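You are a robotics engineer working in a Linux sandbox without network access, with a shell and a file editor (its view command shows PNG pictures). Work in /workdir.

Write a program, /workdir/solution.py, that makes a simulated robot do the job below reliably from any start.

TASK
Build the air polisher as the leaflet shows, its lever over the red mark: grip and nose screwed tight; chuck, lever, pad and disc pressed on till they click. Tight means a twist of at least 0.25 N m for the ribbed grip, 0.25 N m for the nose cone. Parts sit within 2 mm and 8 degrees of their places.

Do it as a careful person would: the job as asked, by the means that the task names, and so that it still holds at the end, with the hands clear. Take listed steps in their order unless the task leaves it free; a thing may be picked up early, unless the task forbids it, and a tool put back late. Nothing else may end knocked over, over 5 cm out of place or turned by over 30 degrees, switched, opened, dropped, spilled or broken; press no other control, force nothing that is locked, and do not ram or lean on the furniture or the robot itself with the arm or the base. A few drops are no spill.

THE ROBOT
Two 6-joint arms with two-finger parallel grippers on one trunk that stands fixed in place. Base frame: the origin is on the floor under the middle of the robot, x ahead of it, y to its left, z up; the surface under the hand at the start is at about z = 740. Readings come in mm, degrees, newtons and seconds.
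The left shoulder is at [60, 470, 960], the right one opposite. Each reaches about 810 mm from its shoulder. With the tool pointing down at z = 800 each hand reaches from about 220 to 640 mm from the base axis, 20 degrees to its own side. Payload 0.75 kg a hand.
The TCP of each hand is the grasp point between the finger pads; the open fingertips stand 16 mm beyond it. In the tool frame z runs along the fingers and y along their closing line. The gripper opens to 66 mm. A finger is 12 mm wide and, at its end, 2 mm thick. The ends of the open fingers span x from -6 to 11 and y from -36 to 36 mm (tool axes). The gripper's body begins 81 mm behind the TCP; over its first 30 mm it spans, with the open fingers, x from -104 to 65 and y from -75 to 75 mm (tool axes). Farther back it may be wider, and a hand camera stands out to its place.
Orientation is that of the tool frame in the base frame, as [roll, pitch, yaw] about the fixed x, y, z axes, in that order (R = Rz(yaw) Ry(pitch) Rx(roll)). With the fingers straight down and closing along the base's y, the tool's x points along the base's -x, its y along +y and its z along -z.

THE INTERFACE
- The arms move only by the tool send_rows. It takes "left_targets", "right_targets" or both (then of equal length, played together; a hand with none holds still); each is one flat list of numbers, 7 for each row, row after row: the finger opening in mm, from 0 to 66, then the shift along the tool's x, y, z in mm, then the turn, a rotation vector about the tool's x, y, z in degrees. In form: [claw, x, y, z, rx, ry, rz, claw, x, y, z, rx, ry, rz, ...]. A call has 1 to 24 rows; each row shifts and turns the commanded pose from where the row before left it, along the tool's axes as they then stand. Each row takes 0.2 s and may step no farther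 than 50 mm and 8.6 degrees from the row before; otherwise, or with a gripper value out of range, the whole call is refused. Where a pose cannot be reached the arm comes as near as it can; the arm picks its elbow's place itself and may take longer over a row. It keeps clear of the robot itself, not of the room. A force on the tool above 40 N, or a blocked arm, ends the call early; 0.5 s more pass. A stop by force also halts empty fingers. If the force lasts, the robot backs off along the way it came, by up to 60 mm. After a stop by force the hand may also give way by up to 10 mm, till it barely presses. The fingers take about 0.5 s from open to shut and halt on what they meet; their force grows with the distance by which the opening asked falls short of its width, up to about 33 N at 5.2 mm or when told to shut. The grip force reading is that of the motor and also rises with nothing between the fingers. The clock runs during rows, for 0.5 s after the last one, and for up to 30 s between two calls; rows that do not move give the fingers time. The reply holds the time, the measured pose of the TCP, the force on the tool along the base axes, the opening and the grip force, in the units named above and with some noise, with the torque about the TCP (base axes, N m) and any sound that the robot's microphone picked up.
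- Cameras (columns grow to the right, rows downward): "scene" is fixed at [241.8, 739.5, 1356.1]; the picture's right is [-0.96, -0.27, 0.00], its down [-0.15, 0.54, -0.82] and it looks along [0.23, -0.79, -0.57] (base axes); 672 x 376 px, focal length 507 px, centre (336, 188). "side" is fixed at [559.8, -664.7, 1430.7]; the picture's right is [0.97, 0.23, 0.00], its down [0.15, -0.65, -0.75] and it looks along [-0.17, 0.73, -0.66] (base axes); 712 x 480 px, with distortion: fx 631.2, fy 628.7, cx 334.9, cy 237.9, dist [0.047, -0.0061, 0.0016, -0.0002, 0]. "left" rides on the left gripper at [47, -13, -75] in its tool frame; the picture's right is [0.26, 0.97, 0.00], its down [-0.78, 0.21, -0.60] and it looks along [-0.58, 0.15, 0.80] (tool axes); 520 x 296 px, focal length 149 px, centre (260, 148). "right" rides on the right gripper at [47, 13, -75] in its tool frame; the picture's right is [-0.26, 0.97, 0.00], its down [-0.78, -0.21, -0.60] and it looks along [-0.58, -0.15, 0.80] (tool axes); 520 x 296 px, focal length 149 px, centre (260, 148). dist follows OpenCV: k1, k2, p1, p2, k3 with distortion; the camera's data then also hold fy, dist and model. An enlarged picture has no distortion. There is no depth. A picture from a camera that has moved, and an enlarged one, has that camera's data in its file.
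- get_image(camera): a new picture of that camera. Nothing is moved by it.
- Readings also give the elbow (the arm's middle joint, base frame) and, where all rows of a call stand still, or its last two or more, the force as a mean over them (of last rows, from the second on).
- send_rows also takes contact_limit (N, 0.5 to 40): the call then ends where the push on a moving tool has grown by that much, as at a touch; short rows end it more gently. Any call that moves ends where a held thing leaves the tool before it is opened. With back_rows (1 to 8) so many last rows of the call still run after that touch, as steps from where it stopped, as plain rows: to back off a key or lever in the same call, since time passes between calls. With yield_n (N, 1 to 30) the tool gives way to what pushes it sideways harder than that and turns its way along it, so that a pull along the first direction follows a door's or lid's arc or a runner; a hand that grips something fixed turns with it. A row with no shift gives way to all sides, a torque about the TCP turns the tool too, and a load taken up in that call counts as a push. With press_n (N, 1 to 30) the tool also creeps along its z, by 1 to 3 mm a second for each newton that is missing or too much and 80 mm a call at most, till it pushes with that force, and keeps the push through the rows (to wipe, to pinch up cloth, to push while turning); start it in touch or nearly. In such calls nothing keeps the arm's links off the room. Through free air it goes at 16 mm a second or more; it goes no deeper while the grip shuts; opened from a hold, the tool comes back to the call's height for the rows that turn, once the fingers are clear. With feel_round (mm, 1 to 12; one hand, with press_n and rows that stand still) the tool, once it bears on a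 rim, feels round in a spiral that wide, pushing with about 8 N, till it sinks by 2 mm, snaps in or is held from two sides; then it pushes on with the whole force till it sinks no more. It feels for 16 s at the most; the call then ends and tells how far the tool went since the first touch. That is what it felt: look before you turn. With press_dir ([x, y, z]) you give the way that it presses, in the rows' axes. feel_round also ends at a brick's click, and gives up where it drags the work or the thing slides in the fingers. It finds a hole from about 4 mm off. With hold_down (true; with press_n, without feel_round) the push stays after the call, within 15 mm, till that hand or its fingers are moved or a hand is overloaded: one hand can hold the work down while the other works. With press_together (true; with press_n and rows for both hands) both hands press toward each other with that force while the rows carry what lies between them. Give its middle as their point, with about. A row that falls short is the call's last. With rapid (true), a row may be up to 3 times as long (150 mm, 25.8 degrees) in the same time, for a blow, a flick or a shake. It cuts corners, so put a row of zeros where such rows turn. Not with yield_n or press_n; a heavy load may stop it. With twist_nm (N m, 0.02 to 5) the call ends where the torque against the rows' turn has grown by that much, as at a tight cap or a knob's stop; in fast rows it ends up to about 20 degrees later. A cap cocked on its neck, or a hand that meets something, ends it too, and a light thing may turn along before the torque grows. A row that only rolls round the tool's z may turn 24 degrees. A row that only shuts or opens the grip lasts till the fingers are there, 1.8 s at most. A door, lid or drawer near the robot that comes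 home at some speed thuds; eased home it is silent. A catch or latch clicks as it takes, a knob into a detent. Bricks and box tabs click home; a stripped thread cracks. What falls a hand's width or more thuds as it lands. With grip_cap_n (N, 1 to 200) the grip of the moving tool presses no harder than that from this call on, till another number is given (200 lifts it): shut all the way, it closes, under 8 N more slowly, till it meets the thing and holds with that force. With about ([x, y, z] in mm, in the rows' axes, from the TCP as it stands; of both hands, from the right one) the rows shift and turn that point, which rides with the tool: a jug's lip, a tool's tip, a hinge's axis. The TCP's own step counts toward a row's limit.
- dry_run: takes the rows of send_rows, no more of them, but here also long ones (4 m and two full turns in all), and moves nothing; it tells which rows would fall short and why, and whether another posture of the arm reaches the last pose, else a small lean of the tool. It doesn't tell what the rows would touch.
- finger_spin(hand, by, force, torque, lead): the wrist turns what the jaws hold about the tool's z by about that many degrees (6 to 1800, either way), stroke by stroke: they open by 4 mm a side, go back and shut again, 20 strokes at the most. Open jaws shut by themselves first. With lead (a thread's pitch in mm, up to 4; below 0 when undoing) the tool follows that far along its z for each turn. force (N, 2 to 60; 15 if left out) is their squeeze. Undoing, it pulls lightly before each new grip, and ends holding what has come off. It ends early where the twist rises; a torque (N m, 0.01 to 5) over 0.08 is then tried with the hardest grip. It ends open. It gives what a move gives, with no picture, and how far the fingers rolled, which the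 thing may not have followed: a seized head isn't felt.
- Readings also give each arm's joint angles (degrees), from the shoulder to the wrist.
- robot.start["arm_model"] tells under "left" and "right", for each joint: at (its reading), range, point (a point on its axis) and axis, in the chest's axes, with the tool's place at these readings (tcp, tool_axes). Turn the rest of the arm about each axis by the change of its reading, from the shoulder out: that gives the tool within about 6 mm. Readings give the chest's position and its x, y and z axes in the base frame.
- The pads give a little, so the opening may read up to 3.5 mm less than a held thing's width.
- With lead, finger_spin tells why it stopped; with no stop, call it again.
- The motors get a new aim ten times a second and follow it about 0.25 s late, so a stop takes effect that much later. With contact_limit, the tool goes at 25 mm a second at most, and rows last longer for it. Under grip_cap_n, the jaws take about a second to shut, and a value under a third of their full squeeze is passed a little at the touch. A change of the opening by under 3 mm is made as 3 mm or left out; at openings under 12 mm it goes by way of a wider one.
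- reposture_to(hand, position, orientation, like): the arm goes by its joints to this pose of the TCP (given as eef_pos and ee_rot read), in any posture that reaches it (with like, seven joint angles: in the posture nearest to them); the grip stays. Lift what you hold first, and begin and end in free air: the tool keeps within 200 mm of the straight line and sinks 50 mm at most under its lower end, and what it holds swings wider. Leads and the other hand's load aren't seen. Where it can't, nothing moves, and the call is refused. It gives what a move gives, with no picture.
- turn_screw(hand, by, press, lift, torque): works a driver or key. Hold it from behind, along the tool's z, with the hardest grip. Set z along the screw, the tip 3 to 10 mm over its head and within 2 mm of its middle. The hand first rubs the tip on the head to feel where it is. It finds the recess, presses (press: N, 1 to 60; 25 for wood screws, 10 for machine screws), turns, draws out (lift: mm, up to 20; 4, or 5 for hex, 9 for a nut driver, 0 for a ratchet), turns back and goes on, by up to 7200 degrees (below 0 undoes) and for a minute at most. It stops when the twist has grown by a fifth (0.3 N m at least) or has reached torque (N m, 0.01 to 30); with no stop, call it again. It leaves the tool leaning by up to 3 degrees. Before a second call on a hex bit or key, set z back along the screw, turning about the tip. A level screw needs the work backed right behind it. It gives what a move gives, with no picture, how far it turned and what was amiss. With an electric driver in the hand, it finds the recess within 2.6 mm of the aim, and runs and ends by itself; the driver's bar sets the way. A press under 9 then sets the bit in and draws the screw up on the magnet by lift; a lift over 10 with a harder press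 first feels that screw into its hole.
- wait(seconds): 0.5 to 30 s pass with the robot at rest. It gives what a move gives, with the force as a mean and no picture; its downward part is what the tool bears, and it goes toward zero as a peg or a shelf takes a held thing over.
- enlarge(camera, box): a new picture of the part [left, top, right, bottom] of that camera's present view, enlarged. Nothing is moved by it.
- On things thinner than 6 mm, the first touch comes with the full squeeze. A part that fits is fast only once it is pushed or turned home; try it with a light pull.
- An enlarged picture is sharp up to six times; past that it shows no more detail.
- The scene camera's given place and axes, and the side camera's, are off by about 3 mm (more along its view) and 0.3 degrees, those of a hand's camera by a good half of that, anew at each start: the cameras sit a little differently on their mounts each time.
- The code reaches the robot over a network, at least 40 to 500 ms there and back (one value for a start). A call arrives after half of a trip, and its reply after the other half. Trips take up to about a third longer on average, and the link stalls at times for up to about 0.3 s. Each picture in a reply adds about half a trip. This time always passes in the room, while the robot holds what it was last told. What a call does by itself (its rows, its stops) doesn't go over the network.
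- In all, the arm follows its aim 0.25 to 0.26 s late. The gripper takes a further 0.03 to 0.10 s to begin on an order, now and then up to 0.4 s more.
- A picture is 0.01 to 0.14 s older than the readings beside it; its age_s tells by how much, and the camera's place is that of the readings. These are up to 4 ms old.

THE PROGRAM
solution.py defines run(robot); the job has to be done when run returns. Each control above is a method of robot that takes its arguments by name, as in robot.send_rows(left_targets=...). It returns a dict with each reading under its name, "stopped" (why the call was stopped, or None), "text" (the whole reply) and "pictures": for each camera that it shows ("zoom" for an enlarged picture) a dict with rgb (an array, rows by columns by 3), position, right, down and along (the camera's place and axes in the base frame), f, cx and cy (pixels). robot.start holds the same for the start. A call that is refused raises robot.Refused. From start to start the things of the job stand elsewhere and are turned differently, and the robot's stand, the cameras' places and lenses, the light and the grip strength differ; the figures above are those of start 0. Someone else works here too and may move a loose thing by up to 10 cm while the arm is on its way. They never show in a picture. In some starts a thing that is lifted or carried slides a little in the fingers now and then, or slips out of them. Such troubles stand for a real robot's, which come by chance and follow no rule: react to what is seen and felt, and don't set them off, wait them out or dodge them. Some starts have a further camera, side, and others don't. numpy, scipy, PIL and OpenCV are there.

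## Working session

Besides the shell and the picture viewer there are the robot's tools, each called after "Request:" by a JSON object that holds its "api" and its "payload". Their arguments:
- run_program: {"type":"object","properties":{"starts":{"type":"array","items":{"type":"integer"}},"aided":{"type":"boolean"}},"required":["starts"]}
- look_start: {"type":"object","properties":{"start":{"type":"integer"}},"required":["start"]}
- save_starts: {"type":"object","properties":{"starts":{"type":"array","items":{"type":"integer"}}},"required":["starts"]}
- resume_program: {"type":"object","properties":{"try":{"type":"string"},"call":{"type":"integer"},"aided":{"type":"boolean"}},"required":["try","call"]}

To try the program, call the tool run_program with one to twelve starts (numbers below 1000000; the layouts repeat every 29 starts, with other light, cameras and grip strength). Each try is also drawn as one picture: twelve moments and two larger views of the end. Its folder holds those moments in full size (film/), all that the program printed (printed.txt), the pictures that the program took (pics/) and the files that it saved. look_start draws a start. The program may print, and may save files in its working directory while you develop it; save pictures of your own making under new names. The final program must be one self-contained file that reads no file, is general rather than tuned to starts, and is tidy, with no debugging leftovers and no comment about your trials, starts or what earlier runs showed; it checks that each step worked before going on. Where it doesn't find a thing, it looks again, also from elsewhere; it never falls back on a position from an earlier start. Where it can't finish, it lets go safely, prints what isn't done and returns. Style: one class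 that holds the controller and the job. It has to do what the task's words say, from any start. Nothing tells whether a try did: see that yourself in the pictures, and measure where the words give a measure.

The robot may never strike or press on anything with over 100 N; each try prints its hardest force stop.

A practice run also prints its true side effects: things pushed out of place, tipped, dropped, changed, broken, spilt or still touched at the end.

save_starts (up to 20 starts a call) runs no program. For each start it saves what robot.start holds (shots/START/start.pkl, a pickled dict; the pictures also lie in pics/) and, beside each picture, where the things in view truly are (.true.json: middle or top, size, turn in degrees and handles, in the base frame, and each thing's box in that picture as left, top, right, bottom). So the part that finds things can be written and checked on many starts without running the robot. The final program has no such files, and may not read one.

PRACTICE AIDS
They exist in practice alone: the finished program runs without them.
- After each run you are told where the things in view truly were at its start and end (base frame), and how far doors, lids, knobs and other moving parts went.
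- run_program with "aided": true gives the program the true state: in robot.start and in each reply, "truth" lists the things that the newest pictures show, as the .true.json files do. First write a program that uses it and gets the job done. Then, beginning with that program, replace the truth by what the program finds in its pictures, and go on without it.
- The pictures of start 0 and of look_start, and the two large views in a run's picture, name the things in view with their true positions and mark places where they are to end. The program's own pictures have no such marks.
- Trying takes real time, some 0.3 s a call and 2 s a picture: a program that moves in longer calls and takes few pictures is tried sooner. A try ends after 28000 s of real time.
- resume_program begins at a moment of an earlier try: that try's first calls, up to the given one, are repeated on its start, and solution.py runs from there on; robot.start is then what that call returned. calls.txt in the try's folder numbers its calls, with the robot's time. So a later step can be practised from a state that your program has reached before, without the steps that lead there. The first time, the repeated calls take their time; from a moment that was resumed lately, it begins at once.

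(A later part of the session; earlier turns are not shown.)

```bash
cd /workdir && cat src/c_*.py src/d_*.py
```

```text
# ---------------------------------------------------------------- the kit

TABLE = 740.0
BOARD_TOP = 16.0


def upper(level):
    return lambda start, end: max(start[2], end[2]) > level


def rotor_slots():
    lines = []
    for quarter in range(4):
        place = pose(yaw=quarter * np.pi / 2)
        slot = carry(place, [(14.6, -1.8, 0), (5.8, -1.8, 0), (5.8, 1.8, 0), (14.6, 1.8, 0)])[:, :2]
        lines.append(mark(list(slot), 40, closed=False))
        lines.append(piece([segment(*carry(place, [(14.9, y, 1), (14.9, y, 38.5)]), place[:3, 0]) for y in (-1.8, 1.8)]))
    return lines


def lever_bar(low, high, shift_low, shift_high, half, thick):
    return block([(shift + x, y, z) for shift, z in ((shift_low, low), (shift_high, high))
                  for x in (-thick, thick) for y in (-half, half)], lambda start, end: start[2] != end[2] or start[2] > 50)


def finger_edges(side):
    lines = [((7.2, 0, 16), (-0.7, -0.05, 15.65)), ((-2.5, 0.15, 13.4), (-22.9, 5.9, -43.6)),
             ((0.7, 2.2, -4.5), (-15.5, 6.65, -49.9)), ((8.3, 2.95, 14.5), (15.7, 19.1, -22.7))]
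    return shape(piece([segment(*(np.array(line) * (1, side, 1)), UP) for line in lines]))


def finger_body(side):
    """A little more than the finger hides: its blade, and its knuckle with the carriage."""
    blade = [(x, y, 16.8) for x in (-2.5, 9) for y in (-0.6, 2.9)] + [(20.4, 4.8, -39), (20, 27.2, -39)]
    blade += [(x, y, -58) for x in (-30, 20) for y in (6.5, 28)]
    knuckle = [(x, y, z) for x, z in ((19, -39), (24.5, -47), (24.5, -58), (24, -81), (-25, -81), (-25, -58)) for y in (6, 28.5)]
    return shape(*[block(np.array(corners) * (1, side, 1)) for corners in (blade, knuckle)])


FINGER = finger_body(1)
HAND = shape(prism(rectangle(-33, 33, -75, 75), -100, -74), prism(rectangle(-34, 32, -33, 33), -225, -100),
             prism(rectangle(-104, -30, -27, 27), -138, -96), prism(rectangle(30, 63, -27, 27), -98, -68))
LATTICE = np.mgrid[-100:65:12, -72:75:12, -220:-68:12].reshape(3, -1).T
HAND_POINTS = np.concatenate([HAND.skin[::2], LATTICE[gaps_to(HAND, LATTICE) < 0]])
CORNERS = np.array([(x, y, 16.0) for x in (-0.7, 7.2) for y in (-0.5, 0.5)])
BOLTS = [(x, y) for x in (-33, 33) for y in (-39, 39)]
SHAPES = {
    "board": shape(prism(rectangle(-105, 105, -100, 100), -BOARD_TOP, 0)),
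    "stand": shape(lathe([(6, 0), (11, 0), (11, 12), (6, 12)])),
    "fixture": shape(
        prism(rectangle(-44, 44, -50, 50), 0, 7.7, seen=upper(1)),
        lathe([(0, 8), (27, 8), (27, 27.1), (26, 28), (0, 28)], plain=(3,)),
        mark(hexagon(24.6, start=np.pi / 6), 28), mark([(-29, 0), (-42, -9), (-42, 9)], 8),
        *[prism(hexagon(8.0, bolt, np.pi / 6), 9, 13, seen=upper(10)) for bolt in BOLTS]),
    "tail": shape(
        lathe([(0, 0), (27.9, 0), (27.9, 14.8), (23.9, 15), (23.9, 30.2), (23.1, 31.2), (11.2, 31), (11.2, 27.2), (0, 27.2)], plain=(3, 4)),
        prism(hexagon(24.0, start=np.pi / 6), -22, 0),
        prism(rectangle(-42.8, -26, -8.9, 8.9), 0, 14.9), mark(rectangle(-38.5, -33.5, -5, 5), 15), hole(2.5, 31.1, (20, 0))),
    "ring": shape(lathe([(24.5, 0), (28.2, 0), (28.2, 8), (24.5, 7.8)])),
    "pin": shape(lathe([(0, 0), (1.5, 0), (2.5, 1), (2.5, 69), (1.5, 70), (0, 70)], plain=(1, 2, 3))),
    "bearing": shape(lathe([(4.2, 0), (11, 0), (11, 11.2), (10.2, 12), (4.8, 12), (4.2, 11.3)], plain=(3, 4)),
                     hole(9.2, 12, (0, 0)), hole(6.3, 12, (0, 0))),
    "plate": shape(lathe([(11.5, 0), (23.9, 0), (23.9, 7.7), (11.5, 7.6)]), hole(2.7, 8, (20, 0))),
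    "rotor": shape(lathe([(0, -11), (3, -11), (4, -10), (4, 0), (14.9, 0), (14.9, 39.6), (4, 40), (4, 89.5), (2.8, 91), (0, 91)],
                         plain=(1, 2, 3, 7)), *rotor_slots()),
    "cylinder": shape(lathe([(17, 0), (23.9, 0), (23.9, 40), (17, 40)], plain=(0, 3)),
                      hole(18.5, 40, (-1.5, 0)), hole(2.7, 40, (20, 0)), hole(18.5, 0, (-1.5, 0), -1), hole(2.7, 0, (20, 0), -1)),
    "vane": shape(prism(rectangle(-4.6, 4.6, -1.5, 1.5), 0, 39)),
    "spacer": shape(lathe([(4.3, 0), (8, 0), (8, 15.7), (4.3, 15.7)])),
    "grip": shape(lathe([(25.2, 0), (28.2, 0), (28.1, 76), (25.4, 76.1)])),
    "nose": shape(lathe([(12, 0), (24.2, 0), (24.2, 11.2), (28.3, 11.2), (28.3, 21.5), (14, 30.1), (8.7, 30.1), (8.7, 5), (12, 5)],
                        plain=(2, 7, 8), unseen=(4,))),
    "lever": shape(lever_bar(-12, 0, 0, 0, 4.5, 2), lever_bar(0, 18, 0, 0, 6, 2), lever_bar(18, 68.7, 0, -8.8, 6, 2)),
    "chuck": shape(lathe([(4.2, 0), (9, 0), (9, 16), (9.9, 16), (9.9, 27), (3.2, 27)], plain=(2,))),
    "pad": shape(lathe([(0, -12), (2.3, -12), (3, -11.3), (3, 0), (8, 0), (8, 10), (23, 15), (23, 20), (5.8, 20), (5.8, 15), (0, 15)],
                       plain=(2, 9), unseen=(5,))),
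    "disc": shape(lathe([(0, -5), (4.9, -5), (5.6, -4.3), (5.6, 0), (24.5, 0), (25.4, 0.8), (25.4, 6.4), (23.9, 8), (0, 8)],
                        plain=(2, 3, 4, 7))),
}

EVEN = ("ring", "pin", "bearing", "plate", "cylinder", "vane", "spacer", "grip")

# Where the parts stand on their boards: shape, x, y, z of the shape's origin, and turn in degrees.
BOARDS = {
    "left": {
        "pin": ("pin", 77, -70, -12, 0), "rotor": ("rotor", 73, -12, 0, 0), "cylinder": ("cylinder", 75, 62, 0, 0),
        "lower bearing": ("bearing", -77, -12, 0, 0), "upper bearing": ("bearing", -23, -12, 0, 0),
        "spacer": ("spacer", 23, -12, 0, 0),
        "lower plate": ("plate", -75, 62, 0, 0), "upper plate": ("plate", -1, 62, 0, 0),
        **{f"vane {k + 1}": ("vane", -77 + 36 * k, -70.5, -11, -90) for k in range(4)},
    },
    "right": {
        "tail": ("tail", -62.7, 65, 11, 0), "ring": ("ring", -75, -75, 0, 0), "grip": ("grip", 77, -71, 0, 0),
        "nose": ("nose", 13, 25, 0, 0), "chuck": ("chuck", -67, -6, 0, 0), "disc": ("disc", 0, -69, 12, 0),
        "pad": ("pad", 77, 13, 0, 0), "lever": ("lever", 79, 77, 1, 0), "stand": ("stand", 0, -69, 0, 0),
    },
}


def hand_points(opening):
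    finger = FINGER.skin + (0, opening / 2, 0)
    return np.concatenate([HAND_POINTS, finger, finger * (1, -1, 1)])


def hand_gap(points, opening):
    """How near points (in the tool frame) come to the hand."""
    points = np.column_stack([points[:, 0], abs(points[:, 1]), points[:, 2]])
    return min(gaps_to(HAND, points).min(), gaps_to(FINGER, points - (0, opening / 2, 0)).min())


def clearance(place, opening, points):
    """How near points come to the hand while it comes down to a pose."""
    return hand_gap(carry(inverse(place), (points - UP * np.arange(0, 100, 8)[:, None, None]).reshape(-1, 3)), opening)


# ---------------------------------------------------------------- fitting shapes to pictures

BINS = 8


def frame(name, local, parent=None, form=None):
    """A rigid thing: its pose in its parent, and its shape if it has one."""
    return SimpleNamespace(name=name, local=local, parent=parent, form=form, slot=None, lost=False)


def world(thing):
    return thing.local if thing.parent is None else world(thing.parent) @ thing.local


def lineage(thing):
    return [] if thing is None else [thing] + lineage(thing.parent)


def middle(thing):
    return carry(world(thing), middle_of(thing.form))


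def skin_of(thing):
    return carry(world(thing), thing.form.skin)


def top_of(thing):
    return skin_of(thing)[:, 2].max()


def level_spread(thing, shift, angle):
    """A covariance of a thing's pose, along the base axes and about its middle."""
    return spread(shift, angle, pose(middle_of(thing.form), world(thing)[:3, :3].T))


def among(thing, things):
    return any(thing is each for each in things)


def count_of(samples):
    return sum(len(sample.points) for sample in samples)


def view_of(picture, camera):
    """A picture made ready for fitting: colour gradients, and edge strength by direction."""
    image = cv2.GaussianBlur(np.asarray(picture["rgb"], np.float32), (0, 0), 0.9)
    gx, gy = (cv2.Sobel(image, cv2.CV_32F, *order, scale=0.125) for order in ((1, 0), (0, 1)))
    xx, yy, xy = ((a * b).mean(axis=2) for a, b in ((gx, gx), (gy, gy), (gx, gy)))
    floor = 0.7 + 1.5 * np.sqrt(np.median(xx + yy)) + 0.012 * cv2.blur(image.mean(axis=2), (7, 7))
    tensor = np.dstack([xx - yy, 2 * xy]) / (floor ** 2)[..., None]
    return SimpleNamespace(camera=camera, f=float(picture["f"]), rgb=picture["rgb"], gx=gx, gy=gy, floor=floor,
                           centre=np.array([picture["cx"], picture["cy"]]) - 0.5, size=np.array(image.shape[1::-1]),
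                           tensor=tensor, maps={})


def edge_maps(view, blur):
    """For each direction, how near each pixel is to an edge of that direction."""
    if blur not in view.maps:
        layers = []
        for angle in np.arange(BINS) * 2 * np.pi / BINS:
            along = view.tensor @ np.float32([np.cos(angle), np.sin(angle)])
            power = np.maximum(2.5 * along - 1.5 * np.linalg.norm(view.tensor, axis=2), 0)
            layer = cv2.GaussianBlur(1 - 1 / np.sqrt(1 + 0.5 * power), (0, 0), blur)
            layers.append(layer - cv2.GaussianBlur(layer, (0, 0), 2 * blur + 3))
        view.maps[blur] = np.pad(np.array(layers) * np.hypot(1, blur / 1.5), ((0, 0), (1, 1), (1, 1)))
    return view.maps[blur]


def project(view, points):
    local = carry(inverse(world(view.camera)), points)
    return local[..., :2] / np.maximum(local[..., 2:], 1e-3) * view.f + view.centre, local[..., 2]


def ray_of(view, pixels):
    camera = world(view.camera)
    flat = (np.asarray(pixels, float) - view.centre) / view.f
    return camera[:3, 3], flat @ camera[:3, :2].T + camera[:3, 2]


def colour_at(view, point):
    """The mean colour around a point, as shares of red, green and blue."""
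    patch = cv2.getRectSubPix(np.float32(view.rgb), (3, 3), tuple(project(view, point)[0])).mean(axis=(0, 1))
    return patch / (patch.sum() + 1)


def visible_edges(view, things, covers, pitch=4.0, margin=0):
    """Samples, about pitch pixels apart, of those edges of the things that the view should show."""
    eye = world(view.camera)[:3, 3]
    samples = []
    for thing in things:
        place = world(thing)
        points, tangents, outward, labels = outline_of(thing.form, carry(inverse(place), eye))
        pixels, depth = project(view, carry(place, points))
        length = np.linalg.norm(project(view, carry(place, points + tangents * SPACING))[0] - pixels, axis=1)
        keep = (depth > 20) & (pixels > 2 - margin).all(axis=1) & (pixels < view.size - 3 + margin).all(axis=1)
        keep &= np.diff(np.floor(np.cumsum(np.minimum(length, pitch)) / pitch), prepend=0) > 0
        keep = np.flatnonzero(keep)
        lifted = carry(place, points + 0.25 * outward)
        for cover in [thing] + [each for each in covers if each is not thing]:
            if len(keep):
                back = inverse(world(cover))
                keep = keep[~hides(cover.form, carry(back, lifted[keep]), carry(back, eye))]
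        if len(keep):
            samples.append(SimpleNamespace(view=view, thing=thing, points=points[keep], tangents=tangents[keep],
                                           labels=labels[keep]))
    return samples


def linearise(sample, free):
    """Pixels, edge normals, depths, and how the pixels move with each free frame's twist."""
    view, place = sample.view, world(sample.thing)
    camera = world(view.camera)
    points = carry(place, sample.points)
    pixels, depth = project(view, points)
    flat = (pixels - view.centre) / view.f
    gain = (camera[:3, :2].T[None] - flat[:, :, None] * camera[:3, 2]) * (view.f / depth)[:, None, None]
    along = unit(np.einsum("nij,nj->ni", gain, sample.tangents @ place[:3, :3].T))
    jacobian = np.zeros((len(points), 2, 6 * len(free)))
    carried, seeing = lineage(sample.thing), lineage(view.camera)
    for index, thing in enumerate(free):
        sign = among(thing, carried) - among(thing, seeing)
        if sign:
            axes = world(thing)
            local = gain @ axes[:3, :3]
            jacobian[:, :, 6 * index:6 * index + 3] = sign * local
            jacobian[:, :, 6 * index + 3:6 * index + 6] = sign * np.cross(carry(inverse(axes), points)[:, None], local)
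    return pixels, along[:, ::-1] * (1, -1), depth, jacobian


def nearest_edges(view, pixels, normals, reach):
    """Along each normal: the offset of the likeliest edge in the picture and its strength (0 to 1)."""
    offsets = np.arange(-np.ceil(reach * 2 + 1.5), np.ceil(reach * 2 + 1.5) + 0.1, 0.5)
    tangents = normals[:, ::-1] * (1, -1)
    gx = gy = 0
    for slide in (-1.2, 1.2):
        spots = (pixels + slide * tangents)[:, None] + offsets[:, None] * normals[:, None]
        u, v = np.float32(spots[..., 0]), np.float32(spots[..., 1])
        gx = gx + 0.5 * cv2.remap(view.gx, u, v, cv2.INTER_CUBIC)
        gy = gy + 0.5 * cv2.remap(view.gy, u, v, cv2.INTER_CUBIC)
    across = ((gx * normals[:, :1, None] + gy * normals[:, 1:, None]) ** 2).mean(axis=2)
    along = ((gx * tangents[:, :1, None] + gy * tangents[:, 1:, None]) ** 2).mean(axis=2)
    floor = cv2.remap(view.floor, u, v, cv2.INTER_LINEAR, borderMode=cv2.BORDER_REPLICATE)
    strength = 1 - 1 / np.sqrt(1 + 0.5 * np.maximum(across - 4 * along, 0) / floor ** 2)
    size = np.sqrt(across)
    before, middle, after = size[:, :-2], size[:, 1:-1], size[:, 2:]
    peak = (middle > before) & (middle >= after)
    exact = offsets[1:-1] + 0.25 * (before - after) / np.minimum(before - 2 * middle + after, -1e-9)
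    strength = np.where(peak, strength[:, 1:-1], 0)
    best = np.argmax(strength * size[:, 1:-1] ** 0.25 * np.exp(-0.5 * (exact / reach) ** 2), axis=1)
    rows = np.arange(len(best))
    return np.where(strength[rows, best] > 0, exact[rows, best], 0), strength[rows, best]


def nudge(free, twists):
    for thing, twist in zip(free, np.reshape(twists, (-1, 6))):
        thing.local = thing.local @ step_of(twist)


def edge_noise(view, depth):
    """Pixels by which one sample may be off; neighbours err together, which the factor allows for."""
    return 2.5 * np.hypot(0.35, 0.1 * view.f / depth)


def refine(samples, free, priors, cov, reaches):
    """Gauss-Newton on the free frames, from their priors and the edges; gives the joint covariance."""
    stiffness = np.linalg.inv(cov)
    for reach in reaches:
        offset = np.concatenate([twist_between(prior, thing.local) for prior, thing in zip(priors, free)])
        rows = [(np.zeros((0, len(offset))), np.zeros(0), np.zeros(0), np.zeros(0))]
        for sample in samples:
            pixels, normals, depth, jacobian = linearise(sample, free)
            width = np.maximum(reach, 0.2 * sample.view.f / np.median(depth))
            gap, strength = nearest_edges(sample.view, pixels, normals, width)
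            rows.append((np.einsum("ni,nij->nj", normals, jacobian), gap,
                         strength / edge_noise(sample.view, depth) ** 2, np.full(len(gap), width)))
        slope, gap, trust, width = (np.concatenate(column) for column in zip(*rows))
        change = np.zeros(len(offset))
        for _ in range(3):
            weight = trust / (1 + ((gap - slope @ change) / (0.9 * width)) ** 2) ** 2
            normal = stiffness + slope.T @ (slope * weight[:, None])
            change = np.linalg.solve(normal, slope.T @ (weight * gap) - stiffness @ offset)
        nudge(free, change)
    return np.linalg.inv(normal)


def agreement(samples):
    """Per sample: how well an edge in the picture bears it out (0 to 1)."""
    scores = [np.zeros(0)]
    for sample in samples:
        pixels, normals, depth, _ = linearise(sample, [])
        width = max(1.0, 0.3 * sample.view.f / np.median(depth))
        gap, strength = nearest_edges(sample.view, pixels, normals, width)
        scores.append(strength * np.exp(-0.5 * (gap / width) ** 2))
    return np.concatenate(scores)


def search(samples, free, cov, tries=3):
    """Moves the free frames to where the samples of one view fit best, within their uncertainty."""
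    view = samples[0].view
    pixels, normals, _, jacobian = (np.concatenate(column) for column in zip(*(linearise(s, free) for s in samples)))
    every = slice(None, None, len(pixels) // 350 + 1)
    pixels, normals, jacobian = pixels[every], normals[every], jacobian[every]
    bins = np.rint(np.arctan2(normals[:, 1], normals[:, 0]) / np.pi * BINS).astype(int) % BINS
    root = np.linalg.cholesky(cov)
    moves = (jacobian @ root).reshape(2 * len(pixels), -1)
    _, sizes, modes = np.linalg.svd(moves / np.sqrt(len(pixels)), full_matrices=False)
    modes, sizes = modes[sizes > 0.4], sizes[sizes > 0.4]
    if not len(sizes):
        return
    moves = np.float32(moves @ modes.T)
    chance = np.random.default_rng(0)

    def merit(guesses, blur):
        spots = (np.float32(guesses) @ moves.T).reshape(len(guesses), -1, 2) + np.float32(pixels + 1.5)
        u, v = (np.clip(spots[..., k], 0, view.size[k] + 1).astype(np.int32) for k in (0, 1))
        return edge_maps(view, blur)[bins, v, u].mean(axis=1) - 0.002 * (guesses ** 2).sum(axis=1)

    blur = float(np.clip(np.rint(max(sizes[0] / 8, sizes[min(2, len(sizes) - 1)] / 3)), 2, 5))
    guesses = chance.standard_normal((5000, len(sizes))) * np.where(sizes > 0.5 * sizes[0], 1.6, 1.0)
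    guesses[0] = 0
    guesses = guesses[np.argsort(-merit(guesses, blur))]
    priors, results = [thing.local for thing in free], []
    for _ in range(tries):
        best = guesses[0]
        guesses = guesses[np.linalg.norm((guesses - best) * sizes, axis=1) > 2.5 * blur]
        for level in (blur, blur, 2.0, 2.0, 1.0, 1.0):
            crowd = best + chance.standard_normal((300, len(sizes))) * np.minimum(0.8 * level / sizes, 0.8)
            crowd[0] = best
            best = crowd[np.argsort(-merit(crowd, level))[:8]].mean(axis=0)
        nudge(free, root @ modes.T @ best)
        refine(samples, free, priors, cov, (3, 2, 1.5, 1))
        offset = np.concatenate([twist_between(prior, thing.local) for prior, thing in zip(priors, free)])
        doubt = 0.002 * (np.linalg.solve(root, offset) ** 2).sum()
        results.append((agreement(samples).mean() - doubt, [thing.local for thing in free]))
        for thing, prior in zip(free, priors):
            thing.local = prior
        if not len(guesses):
            break
    for thing, local in zip(free, max(results, key=lambda result: result[0])[1]):
        thing.local = local


def blank_out(view, things, covers, height):
    """Wipes from a view the edges of known things, and all that the covers hide of a level plane."""
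    pixels = np.stack(np.meshgrid(*(np.arange(0, size, 2) for size in view.size)), axis=-1)
    eye, rays = ray_of(view, pixels.reshape(-1, 2))
    floor = eye + rays * (height - eye[2]) / np.minimum(rays[:, 2:], -0.05)
    backs = [inverse(world(cover)) for cover in covers]
    mask = np.any([hides(cover.form, carry(back, floor), carry(back, eye)) for cover, back in zip(covers, backs)], axis=0)
    mask = cv2.resize(np.uint8(mask).reshape(pixels.shape[:2]), tuple(view.size.tolist()), interpolation=cv2.INTER_NEAREST)
    for sample in visible_edges(view, things, covers, pitch=1.0):
        mask[tuple(np.rint(linearise(sample, [])[0]).astype(int).T[::-1])] = 1
    mask = cv2.dilate(mask, np.ones((5, 5), np.uint8)) > 0
    view.tensor[mask], view.gx[mask], view.gy[mask], view.maps = 0, 0, 0, {}


def scan(view, root, things, centre, radius, yaws, keep=4, rest=np.eye(4)):
    """Merits and likely poses of a frame with its things, in a resting pose within a radius of the centre."""
    back = inverse(world(view.camera))
    scale = view.f / max(carry(back, centre)[2], 80)
    blur = float(np.clip(np.rint(radius * scale / 60), 1, 3))
    stride = 1.3 * blur / scale
    ticks = np.arange(-radius, radius + stride, stride)
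    shifts = np.stack(np.meshgrid(ticks, ticks, [0.0]), axis=-1).reshape(-1, 3)
    shifts = shifts[np.linalg.norm(shifts, axis=1) <= radius]
    layers, moved = edge_maps(view, blur), np.float32(shifts @ back[:3, :3].T)
    kept, parent, merits = root.local, np.eye(4) if root.parent is None else world(root.parent), []
    for yaw in yaws:
        root.local = inverse(parent) @ pose(centre, yaw=yaw) @ rest
        samples = visible_edges(view, things, things, margin=1000)
        points = np.concatenate([carry(back @ world(sample.thing), sample.points) for sample in samples])
        normals = np.concatenate([linearise(sample, [])[1] for sample in samples])
        every = slice(None, None, len(points) // 200 + 1)
        bins = np.rint(np.arctan2(normals[every, 1], normals[every, 0]) / np.pi * BINS).astype(int) % BINS
        x, y, z = (moved[:, None, k] + np.float32(points[every, k]) for k in range(3))
        gain = np.float32(view.f) / np.maximum(z, 1)
        u, v = (np.clip(each * gain + np.float32(view.centre[k] + 1.5), 0, view.size[k] + 1).astype(np.int32)
                for k, each in enumerate((x, y)))
        merits.append(layers[bins, v, u].mean(axis=1))
    root.local, merits, found = kept, np.array(merits), []
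    for _ in range(keep):
        row, column = np.unravel_index(np.argmax(merits), merits.shape)
        found.append((merits[row, column], pose(centre + shifts[column], yaw=yaws[row]) @ rest))
        merits[np.ix_(abs(wrap(yaws - yaws[row])) < 15 * DEG, np.linalg.norm(shifts - shifts[column], axis=1) < 4 * stride)] = -1
    return found
```

```bash
cd /workdir && cat src/e_*.py src/f_*.py
```

```text
# ---------------------------------------------------------------- arm kinematics

JOINTS = [0, 1, 3, 4, 5, 6]
WRIST = (0, 0, -200)
REACH = 598.0


def chain_of(start, hand):
    """The arm's joint axes in the base frame, at the angles that its model gives."""
    model, chest = start["arm_model"][hand], pose(start["chest position"], square(np.transpose(start["chest axes"])))
    return SimpleNamespace(
        angles=np.array(model["at"])[JOINTS] * DEG, limits=np.array(model["range"])[JOINTS] * DEG,
        points=carry(chest, np.array(model["point"])[JOINTS]), axes=unit(np.array(model["axis"])[JOINTS] @ chest[:3, :3].T),
        tool=chest @ pose(model["tcp"], square(np.transpose(model["tool_axes"]))))


def forward(chain, angles):
    """The tool's pose, and the twist along its own axes for a turn of each joint."""
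    place, axes, points = np.eye(4), [], []
    for axis, point, change in zip(chain.axes, chain.points, angles - chain.angles):
        axes.append(place[:3, :3] @ axis)
        points.append(carry(place, point))
        rotation = turn(axis * change)
        place = place @ pose(point - rotation @ point, rotation)
    place = place @ chain.tool
    shifts = np.cross(axes, place[:3, 3] - np.array(points))
    return place, np.vstack([(shifts @ place[:3, :3]).T, (np.array(axes) @ place[:3, :3]).T])


def backward(chain, target, angles):
    """Joint angles for a pose, from nearby ones, and by how many mm they miss it."""
    scale = np.array([1, 1, 1, 200, 200, 200])
    for _ in range(40):
        place, jacobian = forward(chain, angles)
        gap, slope = twist_between(place, target) * scale, jacobian * scale[:, None]
        if np.linalg.norm(gap) < 0.005:
            break
        change = np.linalg.solve(slope.T @ slope + 4 * np.eye(6), slope.T @ gap)
        angles = angles + change * min(1, 0.4 / np.abs(change).max())
    return angles, np.linalg.norm(gap)


# ---------------------------------------------------------------- the steps of the leaflet

OPEN = 66.0
ROOMS = (20, 9)
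TIP = np.array([3.5, 0, 12.5])
PAD = np.array([2.5, 0, 7.0])
HEEL = np.array([7.2, 0, 16.0])
AXIS, PIN_HOLE = (0, 0, 0), (20, 0, 0)
PIN_TOP, SHAFT_TOP = ("pin", (0, 0, 70)), ("rotor", (0, 0, 91))


def step(name, width, spot, held_at, base, seat, mates, **options):
    """One part's way into the polisher.

    The jaws take it by width, with their spot at its point held_at. It ends at seat on the part base.
    On the way each mate, (its point, another part, that part's point), has to meet. The options:
    keyed     its turn matters
    flat      the jaws have to close along its y
    higher    other points to hold it at, where the hand lacks room
    spare     height and width (along its x) of a hold from which it can be passed to the other hand
    squeeze   the cap on the grip of a soft part
    aside     from where it comes down beside the assembly
    let_go    how high over its seat it is released
    within    how well it has to be centred
    screwed   it has to be turned till tight
    pressed   it has to click: where the fingertips push on it, and how far apart
    """
    usual = dict(keyed=False, flat=False, higher=[], spare=(held_at[2], width), squeeze=None, aside=None, let_go=0.7,
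                 within=1.6, screwed=False, pressed=None)
    return SimpleNamespace(name=name, width=width, spot=spot, held_at=np.array(held_at, float), base=base,
                           seat=seat if np.ndim(seat) == 2 else pose(seat), mates=mates, **{**usual, **options})


def vane_step(index):
    slot = pose(yaw=index * np.pi / 2)
    return step(f"vane {index + 1}", 3, TIP, (-3.4, 0, 36), "rotor", slot @ pose((-10.2, 0, 0)),
                [(AXIS, "rotor", carry(slot, (-11.5, 0, 40)))],
                keyed=True, flat=True, spare=(10, 9.2), aside=(-10, 0, 0), let_go=13, within=2.5)


STEPS = {each.name: each for each in [
    step("tail", 47.8, TIP, (0, 0, 23), "fixture", (0, 0, 32), [((0, 0, -22), "fixture", (0, 0, 28))],
         keyed=True, spare=(7, 55.8)),
    step("lower bearing", 22, TIP, (0, 0, 10), "tail", (0, 0, 27), [(AXIS, "tail", (0, 0, 31))], spare=(4, 22)),
    step("ring", 56.4, TIP, (0, 0, 6.6), "tail", (0, 0, 15), [(AXIS, "tail", (0, 0, 31))]),
    step("pin", 5, PAD, (0, 0, 48), "tail", (20, 0, 17), [(AXIS, "tail", (20, 0, 31))], higher=[(0, 0, 60)], spare=(18, 5)),
    step("lower plate", 47.8, TIP, (0, 0, 6.6), "tail", (0, 0, 31),
         [(PIN_HOLE, *PIN_TOP), (AXIS, "lower bearing", (0, 0, 12))], keyed=True),
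    step("rotor", 8, PAD, (0, 0, 66), "tail", (0, 0, 39), [((0, 0, -11), "lower bearing", (0, 0, 12))], spare=(22, 29.8)),
    step("cylinder", 47.8, PAD, (0, 0, 30), "tail", (0, 0, 39), [(PIN_HOLE, *PIN_TOP), ((-0.7, 0, 0), "rotor", (0, 0, 40))],
         keyed=True, spare=(13, 47.8), within=2.0),
    *map(vane_step, range(4)),
    step("upper plate", 47.8, TIP, (0, 0, 6.6), "tail", (0, 0, 79), [(PIN_HOLE, *PIN_TOP)], keyed=True),
    step("upper bearing", 22, TIP, (0, 0, 10), "tail", (0, 0, 79), [(AXIS, *SHAFT_TOP), (AXIS, "upper plate", (0, 0, 8))],
         spare=(4, 22), let_go=4),
    step("spacer", 16, TIP, (0, 0, 11), "tail", (0, 0, 91), [(AXIS, *SHAFT_TOP)], spare=(4, 16), let_go=2),
    step("grip", 56.4, PAD, (0, 0, 65), "tail", (0, 0, 23), [(AXIS, "upper plate", (0, 0, 8))],
         spare=(30, 56.4), let_go=4.5, screwed=True),
    step("nose", 56.4, TIP, (0, 0, 19), "tail", (0, 0, 88), [((0, 0, 5), "spacer", (0, 0, 16)), (AXIS, "grip", (0, 0, 76))],
         spare=(16, 56.4), let_go=4.5, screwed=True),
    step("lever", 12, PAD, (-3, 0, 35), "fixture", (-36, 0, 47), [((0, 0, -12), "tail", (-36, 0, 15))],
         keyed=True, flat=True, higher=[(-5.2, 0, 48), (-7.5, 0, 61)], spare=(8, 4), aside=(-10, 0, 0), let_go=1.2, within=2.5,
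         pressed=((-8.8, 0, 68.7), 4)),
    step("chuck", 19.8, PAD, (0, 0, 22), "tail", (0, 0, 119), [(AXIS, *SHAFT_TOP)],
         spare=(6, 18), let_go=1.2, within=2.0, pressed=((0, 0, 27), 11)),
    step("pad", 46, TIP, (0, 0, 17), "chuck", (0, 0, 27), [((0, 0, -12), "chuck", (0, 0, 27))],
         spare=(4, 16), squeeze=5, let_go=1.2, pressed=((0, 0, 20), 16)),
    step("disc", 50.8, TIP, (0, 0, 6), "pad", (0, 0, 20), [((0, 0, -5), "pad", (0, 0, 20))],
         spare=(4, 50.8), let_go=1.2, pressed=((0, 0, 8), 16)),
]}


def hold_of(plan, axes, **changes):
    """A step with a way to hold its part: grasp is the tool's pose in the part's frame, room how far the jaws open past it."""
    hold = SimpleNamespace(**{"passing": False, "cost": 0.0, "room": 20, **vars(plan), **changes})
    hold.grasp, hold.opening = pose(hold.held_at - axes @ hold.spot, axes), min(OPEN, hold.width + hold.room)
    return hold


def usual_holds(plan, arm):
    """The holds from which a part can be put in."""
    azimuths = np.array((0, 180)[:1 + plan.name.startswith("vane")] if plan.flat else range(0, 360, 10)) * DEG
    return [hold_of(plan, leaning(azimuth, lean * DEG), arm=arm, held_at=np.multiply(point, (np.cos(azimuth), 1, 1)),
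                    room=room, cost=((lean - 30) / 15) ** 2 + 2 * rank + 6 * (room < 20))
            for azimuth, lean, (rank, point), room in product(azimuths, range(20, 46, 5), enumerate([plan.held_at, *plan.higher]), ROOMS)]


def spare_holds(plan, arm, up):
    """Holds from any side, for a part whose frame has the given way up; the other hand has to take it from them."""
    azimuths = np.arange(0, 360, 15) * DEG + (0 if plan.flat else np.arctan2(up[1], up[0]))
    return [hold_of(plan, leaning(azimuth, lean * DEG) @ turn(UP * roll), arm=arm, passing=True, spot=spot, room=room,
                    held_at=UP * plan.spare[0], width=plan.width if plan.flat and abs(np.sin(azimuth)) < 0.5 else plan.spare[1],
                    cost=2 * (spot is TIP) + 3 * (room < 20) + 8 * plan.flat * abs(np.sin(2 * azimuth)))
            for azimuth, lean, roll, spot, room in product(azimuths, range(15, 180, 15), (0, np.pi), (PAD, TIP), ROOMS)
            if not plan.flat or abs(np.sin(2 * azimuth)) < 0.6]


def cheapest(holds, surcharge):
    """The hold whose cost and surcharge are least together; None where all are infinite."""
    best, least = None, np.inf
    for hold in sorted(holds, key=lambda hold: hold.cost):
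        if hold.cost < least and (total := hold.cost + surcharge(hold)) < least:
            best, least = hold, total
    return best and SimpleNamespace(**{**vars(best), "cost": least})
```

```bash
cd /workdir && sed -n 1,420p src/g_robot.py
```

```text
# ---------------------------------------------------------------- controller and job

SIDES = {"left": 1, "right": -1}
SEEN = 0.25
AROUND = np.arange(0, 360, 6) * DEG
LEVEL = spread((40, 40, 0.3), (0.03, 0.03, 20))
PLAY = spread(0.5, 0.25)
BAND_TOP = np.array([0.13, 0.5, 0.5, 0.15, -0.15, 0.1]) * DEG
HALF_BAND = np.array([0.13, 0.83, 0.33, 0.12, 0.12, 0.15]) * DEG
LOAD_SHARE = np.array([0, 0.0125, 0, 0, 0, 0])
JITTER = np.array([0.05, 0.14, 0.22, 0.1, 0.2, 0.1]) * DEG
CREEP = np.array([0.06, 0.3, 0.25, 0.15, 0.2, 0.15]) * DEG
STIFFNESS = np.array([3.0, 4.5, 6.0, 3.0, 3.5, 3.0]) * 1000 / DEG
TWIST = 0.42
PITCH = 1.5
DRAG_DRIFT = np.array([0.01, 0.15, 0.08, 0.05, 0.05, 0.02, 0.01, 0.08, 0.03, 0.01, 0.01, 0.01, 0, 0, 0]) * DEG


class Trouble(Exception):
    """A step did not work."""


class Polisher:
    """Keeps track of arms and parts, steers the arms, and builds the polisher."""

    def __init__(self, robot):
        self.robot, self.reply, self.chance = robot, robot.start, np.random.default_rng(0)
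        self.cov, self.tracked, self.things, self.clicked = np.zeros((0, 0)), [], {}, False
        self.arms = {hand: self.make_arm(hand) for hand in SIDES}

    # ------------------------------------------------------------ what is known, and how well

    def make_arm(self, hand):
        start = self.robot.start
        chain, read = chain_of(start, hand), read_pose(start, hand)
        mount = inverse(read) @ picture_pose(start["pictures"][hand])
        base = frame("base", np.eye(4))
        tool = frame("tool", read, base)
        arm = SimpleNamespace(
            hand=hand, side=SIDES[hand], chain=chain, base=base, tool=tool, camera=frame("camera", mount, tool), mount=mount,
            lens={key: start["pictures"][hand][key] for key in ("f", "cx", "cy")}, size=start["pictures"][hand]["rgb"].shape[1::-1],
            fingers=[frame("finger", np.eye(4), tool, finger_body(side)) for side in (-1, 1)],
            palm=frame("palm", np.eye(4), tool, HAND), shoulder=chain.points[1],
            angles=chain.angles, offsets=np.zeros(6), play=np.eye(4), slot=None, width=OPEN, claw=OPEN, aim=read,
            held=None, hold=None)
        self.forget_lags(arm)
        self.doubt(arm, np.eye(6) * (2 * DEG) ** 2)
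        self.doubt(base, spread(2.0, 0.1, pose(arm.shoulder)))
        self.doubt(tool, PLAY)
        self.doubt(arm.camera, spread(1.8, 0.2))
        self.tracked += [base, arm.camera]
        self.note(arm, read, start[hand + "_grip_width"])
        return arm

    def doubt(self, thing, cov):
        """Replaces what is known about how far a thing may be off."""
        if thing.slot is None:
            thing.slot = slice(len(self.cov), len(self.cov) + 6)
            self.cov = np.pad(self.cov, (0, 6))
        self.cov[thing.slot] = self.cov[:, thing.slot] = 0
        self.cov[thing.slot, thing.slot] = cov

    def loosen(self, thing, cov):
        self.cov[thing.slot, thing.slot] += cov

    def add(self, name, kind, local, parent, cov):
        thing = self.things[name] = frame(name, local, parent, SHAPES[kind])
        thing.kind = kind
        self.tracked.append(thing)
        self.doubt(thing, cov)
        return thing

    def hand_over(self, thing, parent, cov, place=None):
        """Makes a thing part of another from now on."""
        place = world(thing) if place is None else place
        thing.parent, thing.local = parent, place if parent is None else inverse(world(parent)) @ place
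        self.doubt(thing, cov)

    def note(self, arm, read, width=None):
        """Takes in a reading. The play between reading and truth is forgotten as the joints move."""
        angles = backward(arm.chain, read, arm.angles)[0]
        keep, slot = np.exp(-np.abs(angles - arm.angles).sum() / (40 * DEG)), arm.tool.slot
        self.cov[slot] *= keep
        self.cov[:, slot] *= keep
        self.cov[slot, slot] += (1 - keep ** 2) * PLAY
        arm.angles, arm.play = angles, step_of(keep * twist_between(np.eye(4), arm.play))
        arm.tool.local = forward(arm.chain, angles + arm.offsets)[0] @ arm.play
        if width is not None:
            arm.width = width
            for finger, side in zip(arm.fingers, (-1, 1)):
                finger.local = pose((0, side * width / 2, 0))

    def linkage(self, free):
        """How the free frames' twists follow from all unknowns."""
        link = np.zeros((len(free), 6, len(self.cov)))
        for rows, thing in zip(link, free):
            rows[:, thing.slot] = np.eye(6)
            for arm in self.arms.values():
                if thing is arm.tool:
                    rows[:, arm.slot] = forward(arm.chain, arm.angles + arm.offsets)[1]
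        return link.reshape(-1, len(self.cov))

    def absorb(self, free, priors, link, posterior):
        """Passes the outcome of a fit on to all unknowns."""
        prior = link @ self.cov @ link.T
        gain = np.linalg.solve(prior, link @ self.cov).T
        change = gain @ np.concatenate([twist_between(first, thing.local) for first, thing in zip(priors, free)])
        self.cov -= gain @ (prior - posterior) @ gain.T
        self.cov = (self.cov + self.cov.T) / 2
        for thing in self.tracked:
            if not among(thing, free):
                nudge([thing], change[thing.slot])
        for arm in self.arms.values():
            arm.offsets = arm.offsets + change[arm.slot]
            rigid = forward(arm.chain, arm.angles + arm.offsets)[0]
            if not among(arm.tool, free):
                arm.tool.local = rigid @ arm.play @ step_of(change[arm.tool.slot])
            arm.play = inverse(rigid) @ arm.tool.local

    def memory(self):
        return (self.cov.copy(), [(thing, thing.parent, thing.local) for thing in self.tracked],
                [(arm, arm.offsets, arm.play, arm.tool.local) for arm in self.arms.values()])

    def recall(self, memory):
        self.cov = memory[0].copy()
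        for thing, parent, local in memory[1]:
            thing.parent, thing.local = parent, local
        for arm, offsets, play, local in memory[2]:
            arm.offsets, arm.play, arm.tool.local = offsets, play, local

    def known(self, but=None):
        return [thing for thing in self.things.values() if thing is not but and not thing.lost]

    def standing_on(self, base, but=None):
        return [thing for thing in self.things.values() if among(base, lineage(thing)) and thing is not but]

    def stack(self, but=None):
        return self.standing_on(self.things["fixture"], but)

    def floor_at(self, point):
        """The height of the table, or of the board or the fixture's plate that lies there."""
        for name, half, top in (("left board", (105, 100), 0), ("right board", (105, 100), 0), ("fixture", (44, 50), 8)):
            place = world(self.things[name])
            if (abs(carry(inverse(place), point)[:2]) < half).all():
                return place[2, 3] + top
        return TABLE

    # ------------------------------------------------------------ looking

    def call(self, control, **arguments):
        try:
            reply = getattr(self.robot, control)(**arguments)
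        except self.robot.Refused as refusal:
            raise Trouble(f"{control} was refused: {refusal}") from refusal
        heard = " ".join(line for line in reply["text"].split("\n") if line.startswith("heard"))
        self.clicked = (self.clicked or "snap" in heard or "click" in heard) and "pop" not in heard
        return reply

    def look(self, arm, point, span):
        """A view from a hand's camera, enlarged till it is about span mm high around a point."""
        local = carry(inverse(world(arm.camera)), point)
        depth, size = max(local[2], 20), np.array(arm.size, float)
        half = size / 2 / np.clip(size[1] * depth ** 2 / (arm.lens["f"] * span * np.hypot(depth, local[1])), 1.05, 6)
        centre = np.clip(local[:2] / depth * arm.lens["f"] + (arm.lens["cx"], arm.lens["cy"]), half, size - half)
        box = np.clip(np.concatenate([centre - half, centre + half]), 0, np.tile(size, 2))
        picture = self.call("enlarge", camera=arm.hand, box=box.round(2).tolist())["pictures"]["zoom"]
        self.note(arm, picture_pose(picture) @ inverse(arm.mount))
        return view_of(picture, arm.camera)

    def both_look(self, arm, point, span):
        return [self.look(eye, point, span) for eye in (arm, self.other(arm))]

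    def hands_in(self, view):
        return [each for arm in self.arms.values() for each in arm.fingers + [arm.palm] * (view.camera is not arm.camera)]

    def covers(self, view):
        return self.hands_in(view) + self.known()

    def fit(self, view, things, seek=True, covers=None, begin=None):
        """Fits things to a view and gives how well they agree with it; where they are not seen, nothing is changed.

        With begin, the fit sets out from that pose of the first thing, however far it is from what was known.
        """
        covers = self.covers(view) if covers is None else covers
        samples = visible_edges(view, things, covers)
        if count_of(samples) < 12:
            return 0.0
        free = []
        for each in lineage(view.camera) + [each for sample in samples for each in lineage(sample.thing)]:
            if each.slot is not None and not among(each, free):
                free.append(each)
        link, priors = self.linkage(free), [thing.local for thing in free]
        prior = link @ self.cov @ link.T
        if begin is not None:
            things[0].local = begin
        if seek:
            search(samples, free, prior)
        else:
            refine(samples, free, priors, prior, (4, 3, 2, 1.5))
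        samples = visible_edges(view, [sample.thing for sample in samples], covers)
        posterior = refine(samples, free, priors, prior, (1.5, 1, 1))
        score = agreement(samples).mean() if count_of(samples) >= 12 else 0.0
        if score >= SEEN:
            self.absorb(free, priors, link, posterior)
        else:
            for thing, first in zip(free, priors):
                thing.local = first
        return score

    def weigh(self, views, things, seek=True, handicap=0.0):
        """Fits things to the views in turn: the best view's score, the agreement of all edges, and what is then known."""
        score = max([self.fit(view, things, seek) for view in views])
        edges = agreement([sample for view in views for sample in visible_edges(view, things, self.covers(view))])
        return SimpleNamespace(score=score, mean=edges.sum() / (len(edges) + 1), evidence=(edges - 0.15 - handicap).sum(),
                               count=len(edges), memory=self.memory())

    def adopt(self, outcomes):
        best = max(outcomes, key=lambda outcome: (outcome.score >= SEEN, outcome.evidence))
        self.recall(best.memory)
        return best

    def refit(self, views, things, loose, wide, good):
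        """Fits things to views; where they agree less than well, tries whether a frame is off by far more."""
        before = self.memory()
        outcomes = [self.weigh(views, things)]
        for order in [views, views[::-1]][:len(views) * (outcomes[0].mean < good)]:
            self.recall(before)
            self.loosen(loose, wide)
            outcomes.append(self.weigh(order, things, handicap=0.04))
        return self.adopt(outcomes).score

    def pick_guess(self, views, root, guesses, cov, seek=False):
        """Fits a thing, with all that stands on it, from the guessed pose that the views bear out best."""
        before, outcomes = self.memory(), []
        for guess in guesses:
            self.recall(before)
            self.hand_over(root, root.parent, cov, guess)
            outcomes.append(self.weigh(views, self.standing_on(root), seek))
        return self.adopt(outcomes)

    def locate(self, view, root, centre, radius, yaws=AROUND):
        """Looks for a thing, with all that stands on it, anywhere within a radius."""
        before = self.memory()
        guesses = [guess for _, guess in scan(view, root, self.standing_on(root), centre, radius, yaws)]
        found = self.pick_guess([view], root, guesses, LEVEL).score >= SEEN
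        if not found:
            self.recall(before)
        return found

    def find(self, arm, root, span, radius, yaws=AROUND):
        """Locates a thing from where the hand is, else from other sides. Gives the view, and what was known before it."""
        centre = world(root)[:3, 3]
        for swerve in (None, 0, 30, -30):
            if swerve is not None:
                self.watch(arm, centre + UP * 150, 150, swerve * DEG)
            view, before = self.look(arm, centre - (radius / 5, 0, 0), span), self.memory()
            if self.locate(view, root, centre, radius, yaws):
                return view, before
        raise Trouble(f"the {root.name} is not to be seen")

    def calibrate(self, arm):
        """Finds how the camera sits on its mount, from the fingers in its picture."""
        edges = [frame("finger", np.eye(4), finger, finger_edges(side)) for finger, side in zip(arm.fingers, (-1, 1))]
        self.fit(self.look(arm, carry(world(arm.tool), (-12, 0, -5)), 90), edges, covers=[])

    def survey(self):
        """Finds the two boards and the fixture between them, and how the arms stand to each other."""
        self.things, (left, right) = {}, self.arms.values()
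        for arm in (left, right):
            self.park(arm)
            self.calibrate(arm)
            board = self.add(arm.hand + " board", "board", pose((450, arm.side * 190, TABLE + BOARD_TOP)), None, LEVEL)
            for name, (kind, x, y, z, yaw) in BOARDS[arm.hand].items():
                self.add(name, kind, pose((x, y, z), yaw=yaw * DEG), board, spread((0.6, 0.6, 0.15), (0.2, 0.2, 1)))
            self.find(arm, board, 400, 150)
        centre = np.mean([self.things[hand + " board"].local[:3, 3] for hand in SIDES], axis=0) + (30, 0, -BOARD_TOP)
        fixture = self.add("fixture", "fixture", pose(centre), None, LEVEL)
        for arm in (left, right):
            self.watch(arm, centre + UP * 90, 150)
        view, _ = self.find(left, fixture, 260, 120)
        ends = [colour_at(view, carry(world(fixture), (x, 0, 8))) @ (1, -1, 0) for x in (-37, 37)]
        if ends[1] > ends[0]:
            self.pick_guess([view], fixture, [world(fixture) @ pose(yaw=np.pi)], LEVEL)
        view, before = self.find(right, fixture, 220, 70, yaw_of(world(fixture)) + np.arange(-16, 17, 4) * DEG)
        seen = inverse(world(view.camera)) @ world(fixture)
        self.recall(before)
        if self.fit(view, [fixture], seek=False, begin=world(view.camera) @ seen) < SEEN:
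            raise Trouble("the two hands do not agree on where the fixture is")
        for view in self.both_look(left, world(fixture)[:3, 3], 200):
            self.fit(view, self.known())
        return True

    # ------------------------------------------------------------ moving

    def take_reply(self, reply):
        self.reply = reply
        for arm in self.arms.values():
            self.note(arm, read_pose(reply, arm.hand), reply[arm.hand + "_grip_width"])
        return reply

    def send(self, arm, aims, **options):
        """Plays commanded poses, one a row; the rows are rounded as the robot rounds them."""
        rows = []
        for aim in aims:
            twist = twist_between(arm.aim, aim)
            pieces = int(max(np.linalg.norm(twist[:3]) / 48, np.linalg.norm(twist[3:]) / (8.4 * DEG))) + 1
            for left in range(pieces, 0, -1):
                twist = twist_between(arm.aim, between(arm.aim, aim, 1 / left))
                shift, angle = twist[:3].round(1), (twist[3:] / DEG).round(2)
                arm.aim = arm.aim @ pose(shift, turn(angle * DEG))
                rows.append([float(arm.claw), *shift.tolist(), *angle.tolist()])
        for first in range(0, len(rows), 24):
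            self.take_reply(self.call("send_rows", **{arm.hand + "_targets": sum(rows[first:first + 24], [])}, **options))
            if self.reply["stopped"]:
                for each in self.arms.values():
                    each.aim = read_pose(self.reply, each.hand)
                raise Trouble(self.reply["stopped"])
        return self.reply

    def angles_for(self, arm, target, near=None):
        """The joint readings at which the tool truly has a pose."""
        near = arm.angles if near is None else near
        angles, miss = backward(arm.chain, inverse(arm.base.local) @ target @ inverse(arm.play), near + arm.offsets)
        return angles - arm.offsets, miss

    def lag_model(self, arm, angles, ways):
        """By how much each joint trails its command, as a usual value and as rows that weigh arm.drag.

        Friction holds a joint within a band; one that moves is at the band's edge (way 1 or -1).
        arm.drag holds how middle and half width of the bands differ from the usual, and the small
        turn by which the motors' aim falls short of the command.
        """
        half = HALF_BAND + LOAD_SHARE * angles
        short = np.linalg.inv(forward(arm.chain, angles)[1])[:, 3:]
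        return BAND_TOP + (ways - 1) * half, np.hstack([np.eye(6), np.eye(6) * ways, short])

    def lags(self, arm, angles, ways):
        usual, rows = self.lag_model(arm, angles, ways)
        return usual + rows @ arm.drag

    def aim_at(self, arm, angles, ways):
        return forward(arm.chain, angles + self.lags(arm, angles, ways))[0]

    def forget_lags(self, arm):
        arm.drag, arm.drag_cov = np.zeros(15), np.diag((3 * DRAG_DRIFT) ** 2)

    def forget_turn(self, arm):
        arm.drag[12:] = arm.drag_cov[12:] = arm.drag_cov[:, 12:] = 0
        arm.drag_cov[12:, 12:] = np.eye(3) * (0.22 * DEG) ** 2

    def learn_lags(self, arm, before, ways):
        """Kalman update of the friction bands after a move through free air."""
        lag, moved = backward(arm.chain, arm.aim, arm.angles)[0] - arm.angles, arm.angles - before
        low, high = self.lags(arm, arm.angles, -1), self.lags(arm, arm.angles, 1)
        ways = np.where(lag > high, 1, np.where(lag < low, -1, np.where(moved * ways > CREEP, ways, 0)))
        usual, rows = self.lag_model(arm, arm.angles, ways)
        noise = np.diag((JITTER + (ways == 0) * HALF_BAND * (3, 10, 3, 0.6, 0.6, 0.6)) ** 2)
        arm.drag_cov += np.diag(DRAG_DRIFT ** 2) * (0.02 + min(1, np.abs(moved).max()))
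        gain = arm.drag_cov @ rows.T @ np.linalg.inv(rows @ arm.drag_cov @ rows.T + noise)
        arm.drag += gain @ (lag - usual - rows @ arm.drag)
        arm.drag_cov -= gain @ rows @ arm.drag_cov
        arm.drag_cov = (arm.drag_cov + arm.drag_cov.T) / 2
        arm.drag[6:12] = np.maximum(arm.drag[6:12], -0.7 * HALF_BAND)

    def follow(self, arm, path, slack=12.0, free=True, **options):
        """Moves through joint angles, one set a row; each command leads by its joint's friction, built up by slack mm a row."""
        before, ways, aims = arm.angles, np.zeros(6), []
        self.forget_turn(arm)
        for angles, ahead in zip([before, *path], path):
            ways = np.where(np.abs(ahead - angles) * len(path) > 0.05 * DEG, np.sign(ahead - angles), ways)
            aims = aims or ramp(arm.aim, self.aim_at(arm, before, ways), slack)
            aims.append(self.aim_at(arm, ahead, ways))
        self.send(arm, aims, **options)
        if free:
            self.learn_lags(arm, before, ways)

    def trace(self, arm, poses, **options):
        path = [arm.angles]
        for place in poses:
            angles, miss = self.angles_for(arm, place, path[-1])
            if miss > 3:
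                raise Trouble(f"a place is out of the {arm.hand} arm's reach")
            path.append(angles)
        self.follow(arm, path[1:], **options)

    def glide(self, arm, target, pace=25.0, **options):
        """Moves the tool straight to a true pose, easing in and out; pace is in mm a row."""
        start = world(arm.tool)
        twist = twist_between(start, target)
        count = int(1.5 * max(np.linalg.norm(twist[:3]) / pace, np.linalg.norm(twist[3:]) / (6 * DEG))) + 2
        self.trace(arm, [between(start, target, share) for share in eased(count)], **options)

    def slope(self, arm, point):
        """How a point of the tool moves for a turn of each joint."""
        jacobian = forward(arm.chain, arm.angles + arm.offsets)[1]
        return world(arm.tool)[:3, :3] @ (jacobian[:3] + np.cross(jacobian[3:].T, point).T)

    def slant(self, arm, point):
        """The line along which the shoulder, whose friction is least sure, lifts a point by 1 mm."""
        line = self.slope(arm, point)[:, 1]
        return line / line[2]

    def steer(self, arm, point, goal, pace=2.0, free=True, **options):
        """Takes a point of the tool a short way to a goal by shifts alone, since every turn shakes the wrist.

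        Each row is the shift that does best on a sample of the friction bands that are thought possible.
        """
        before, slope = arm.angles, self.slope(arm, point)
        weights = np.eye(3) + np.outer(UP, UP * 0.35 - self.slant(arm, point))
        lead = np.linalg.inv(forward(arm.chain, before)[1])[:, :3] @ arm.aim[:3, :3].T
        lag = backward(arm.chain, arm.aim, before)[0] - before
        drags = arm.drag + self.chance.standard_normal((32, 15)) @ np.linalg.cholesky(arm.drag_cov + 1e-10 * np.eye(15)).T
        low, high = (usual + drags @ rows.T for usual, rows in (self.lag_model(arm, before, way) for way in (-1, 1)))
        low, high = np.minimum(low, lag), np.maximum(high, lag)
        gap, moved, shift, aims = goal - carry(world(arm.tool), point), np.zeros((32, 6)), np.zeros(3), []
        count = int(np.linalg.norm(gap) / pace) + 1
        for row in range(count):
            last, rough = shift, self.chance.normal(0, 0.25, (32, 3)) @ lead.T
            for width in (2 + pace, 1.5, 0.5, 0.2):
                shifts = shift + self.chance.normal(0, width, (200, 3)) * (np.arange(200) > 0)[:, None]
```

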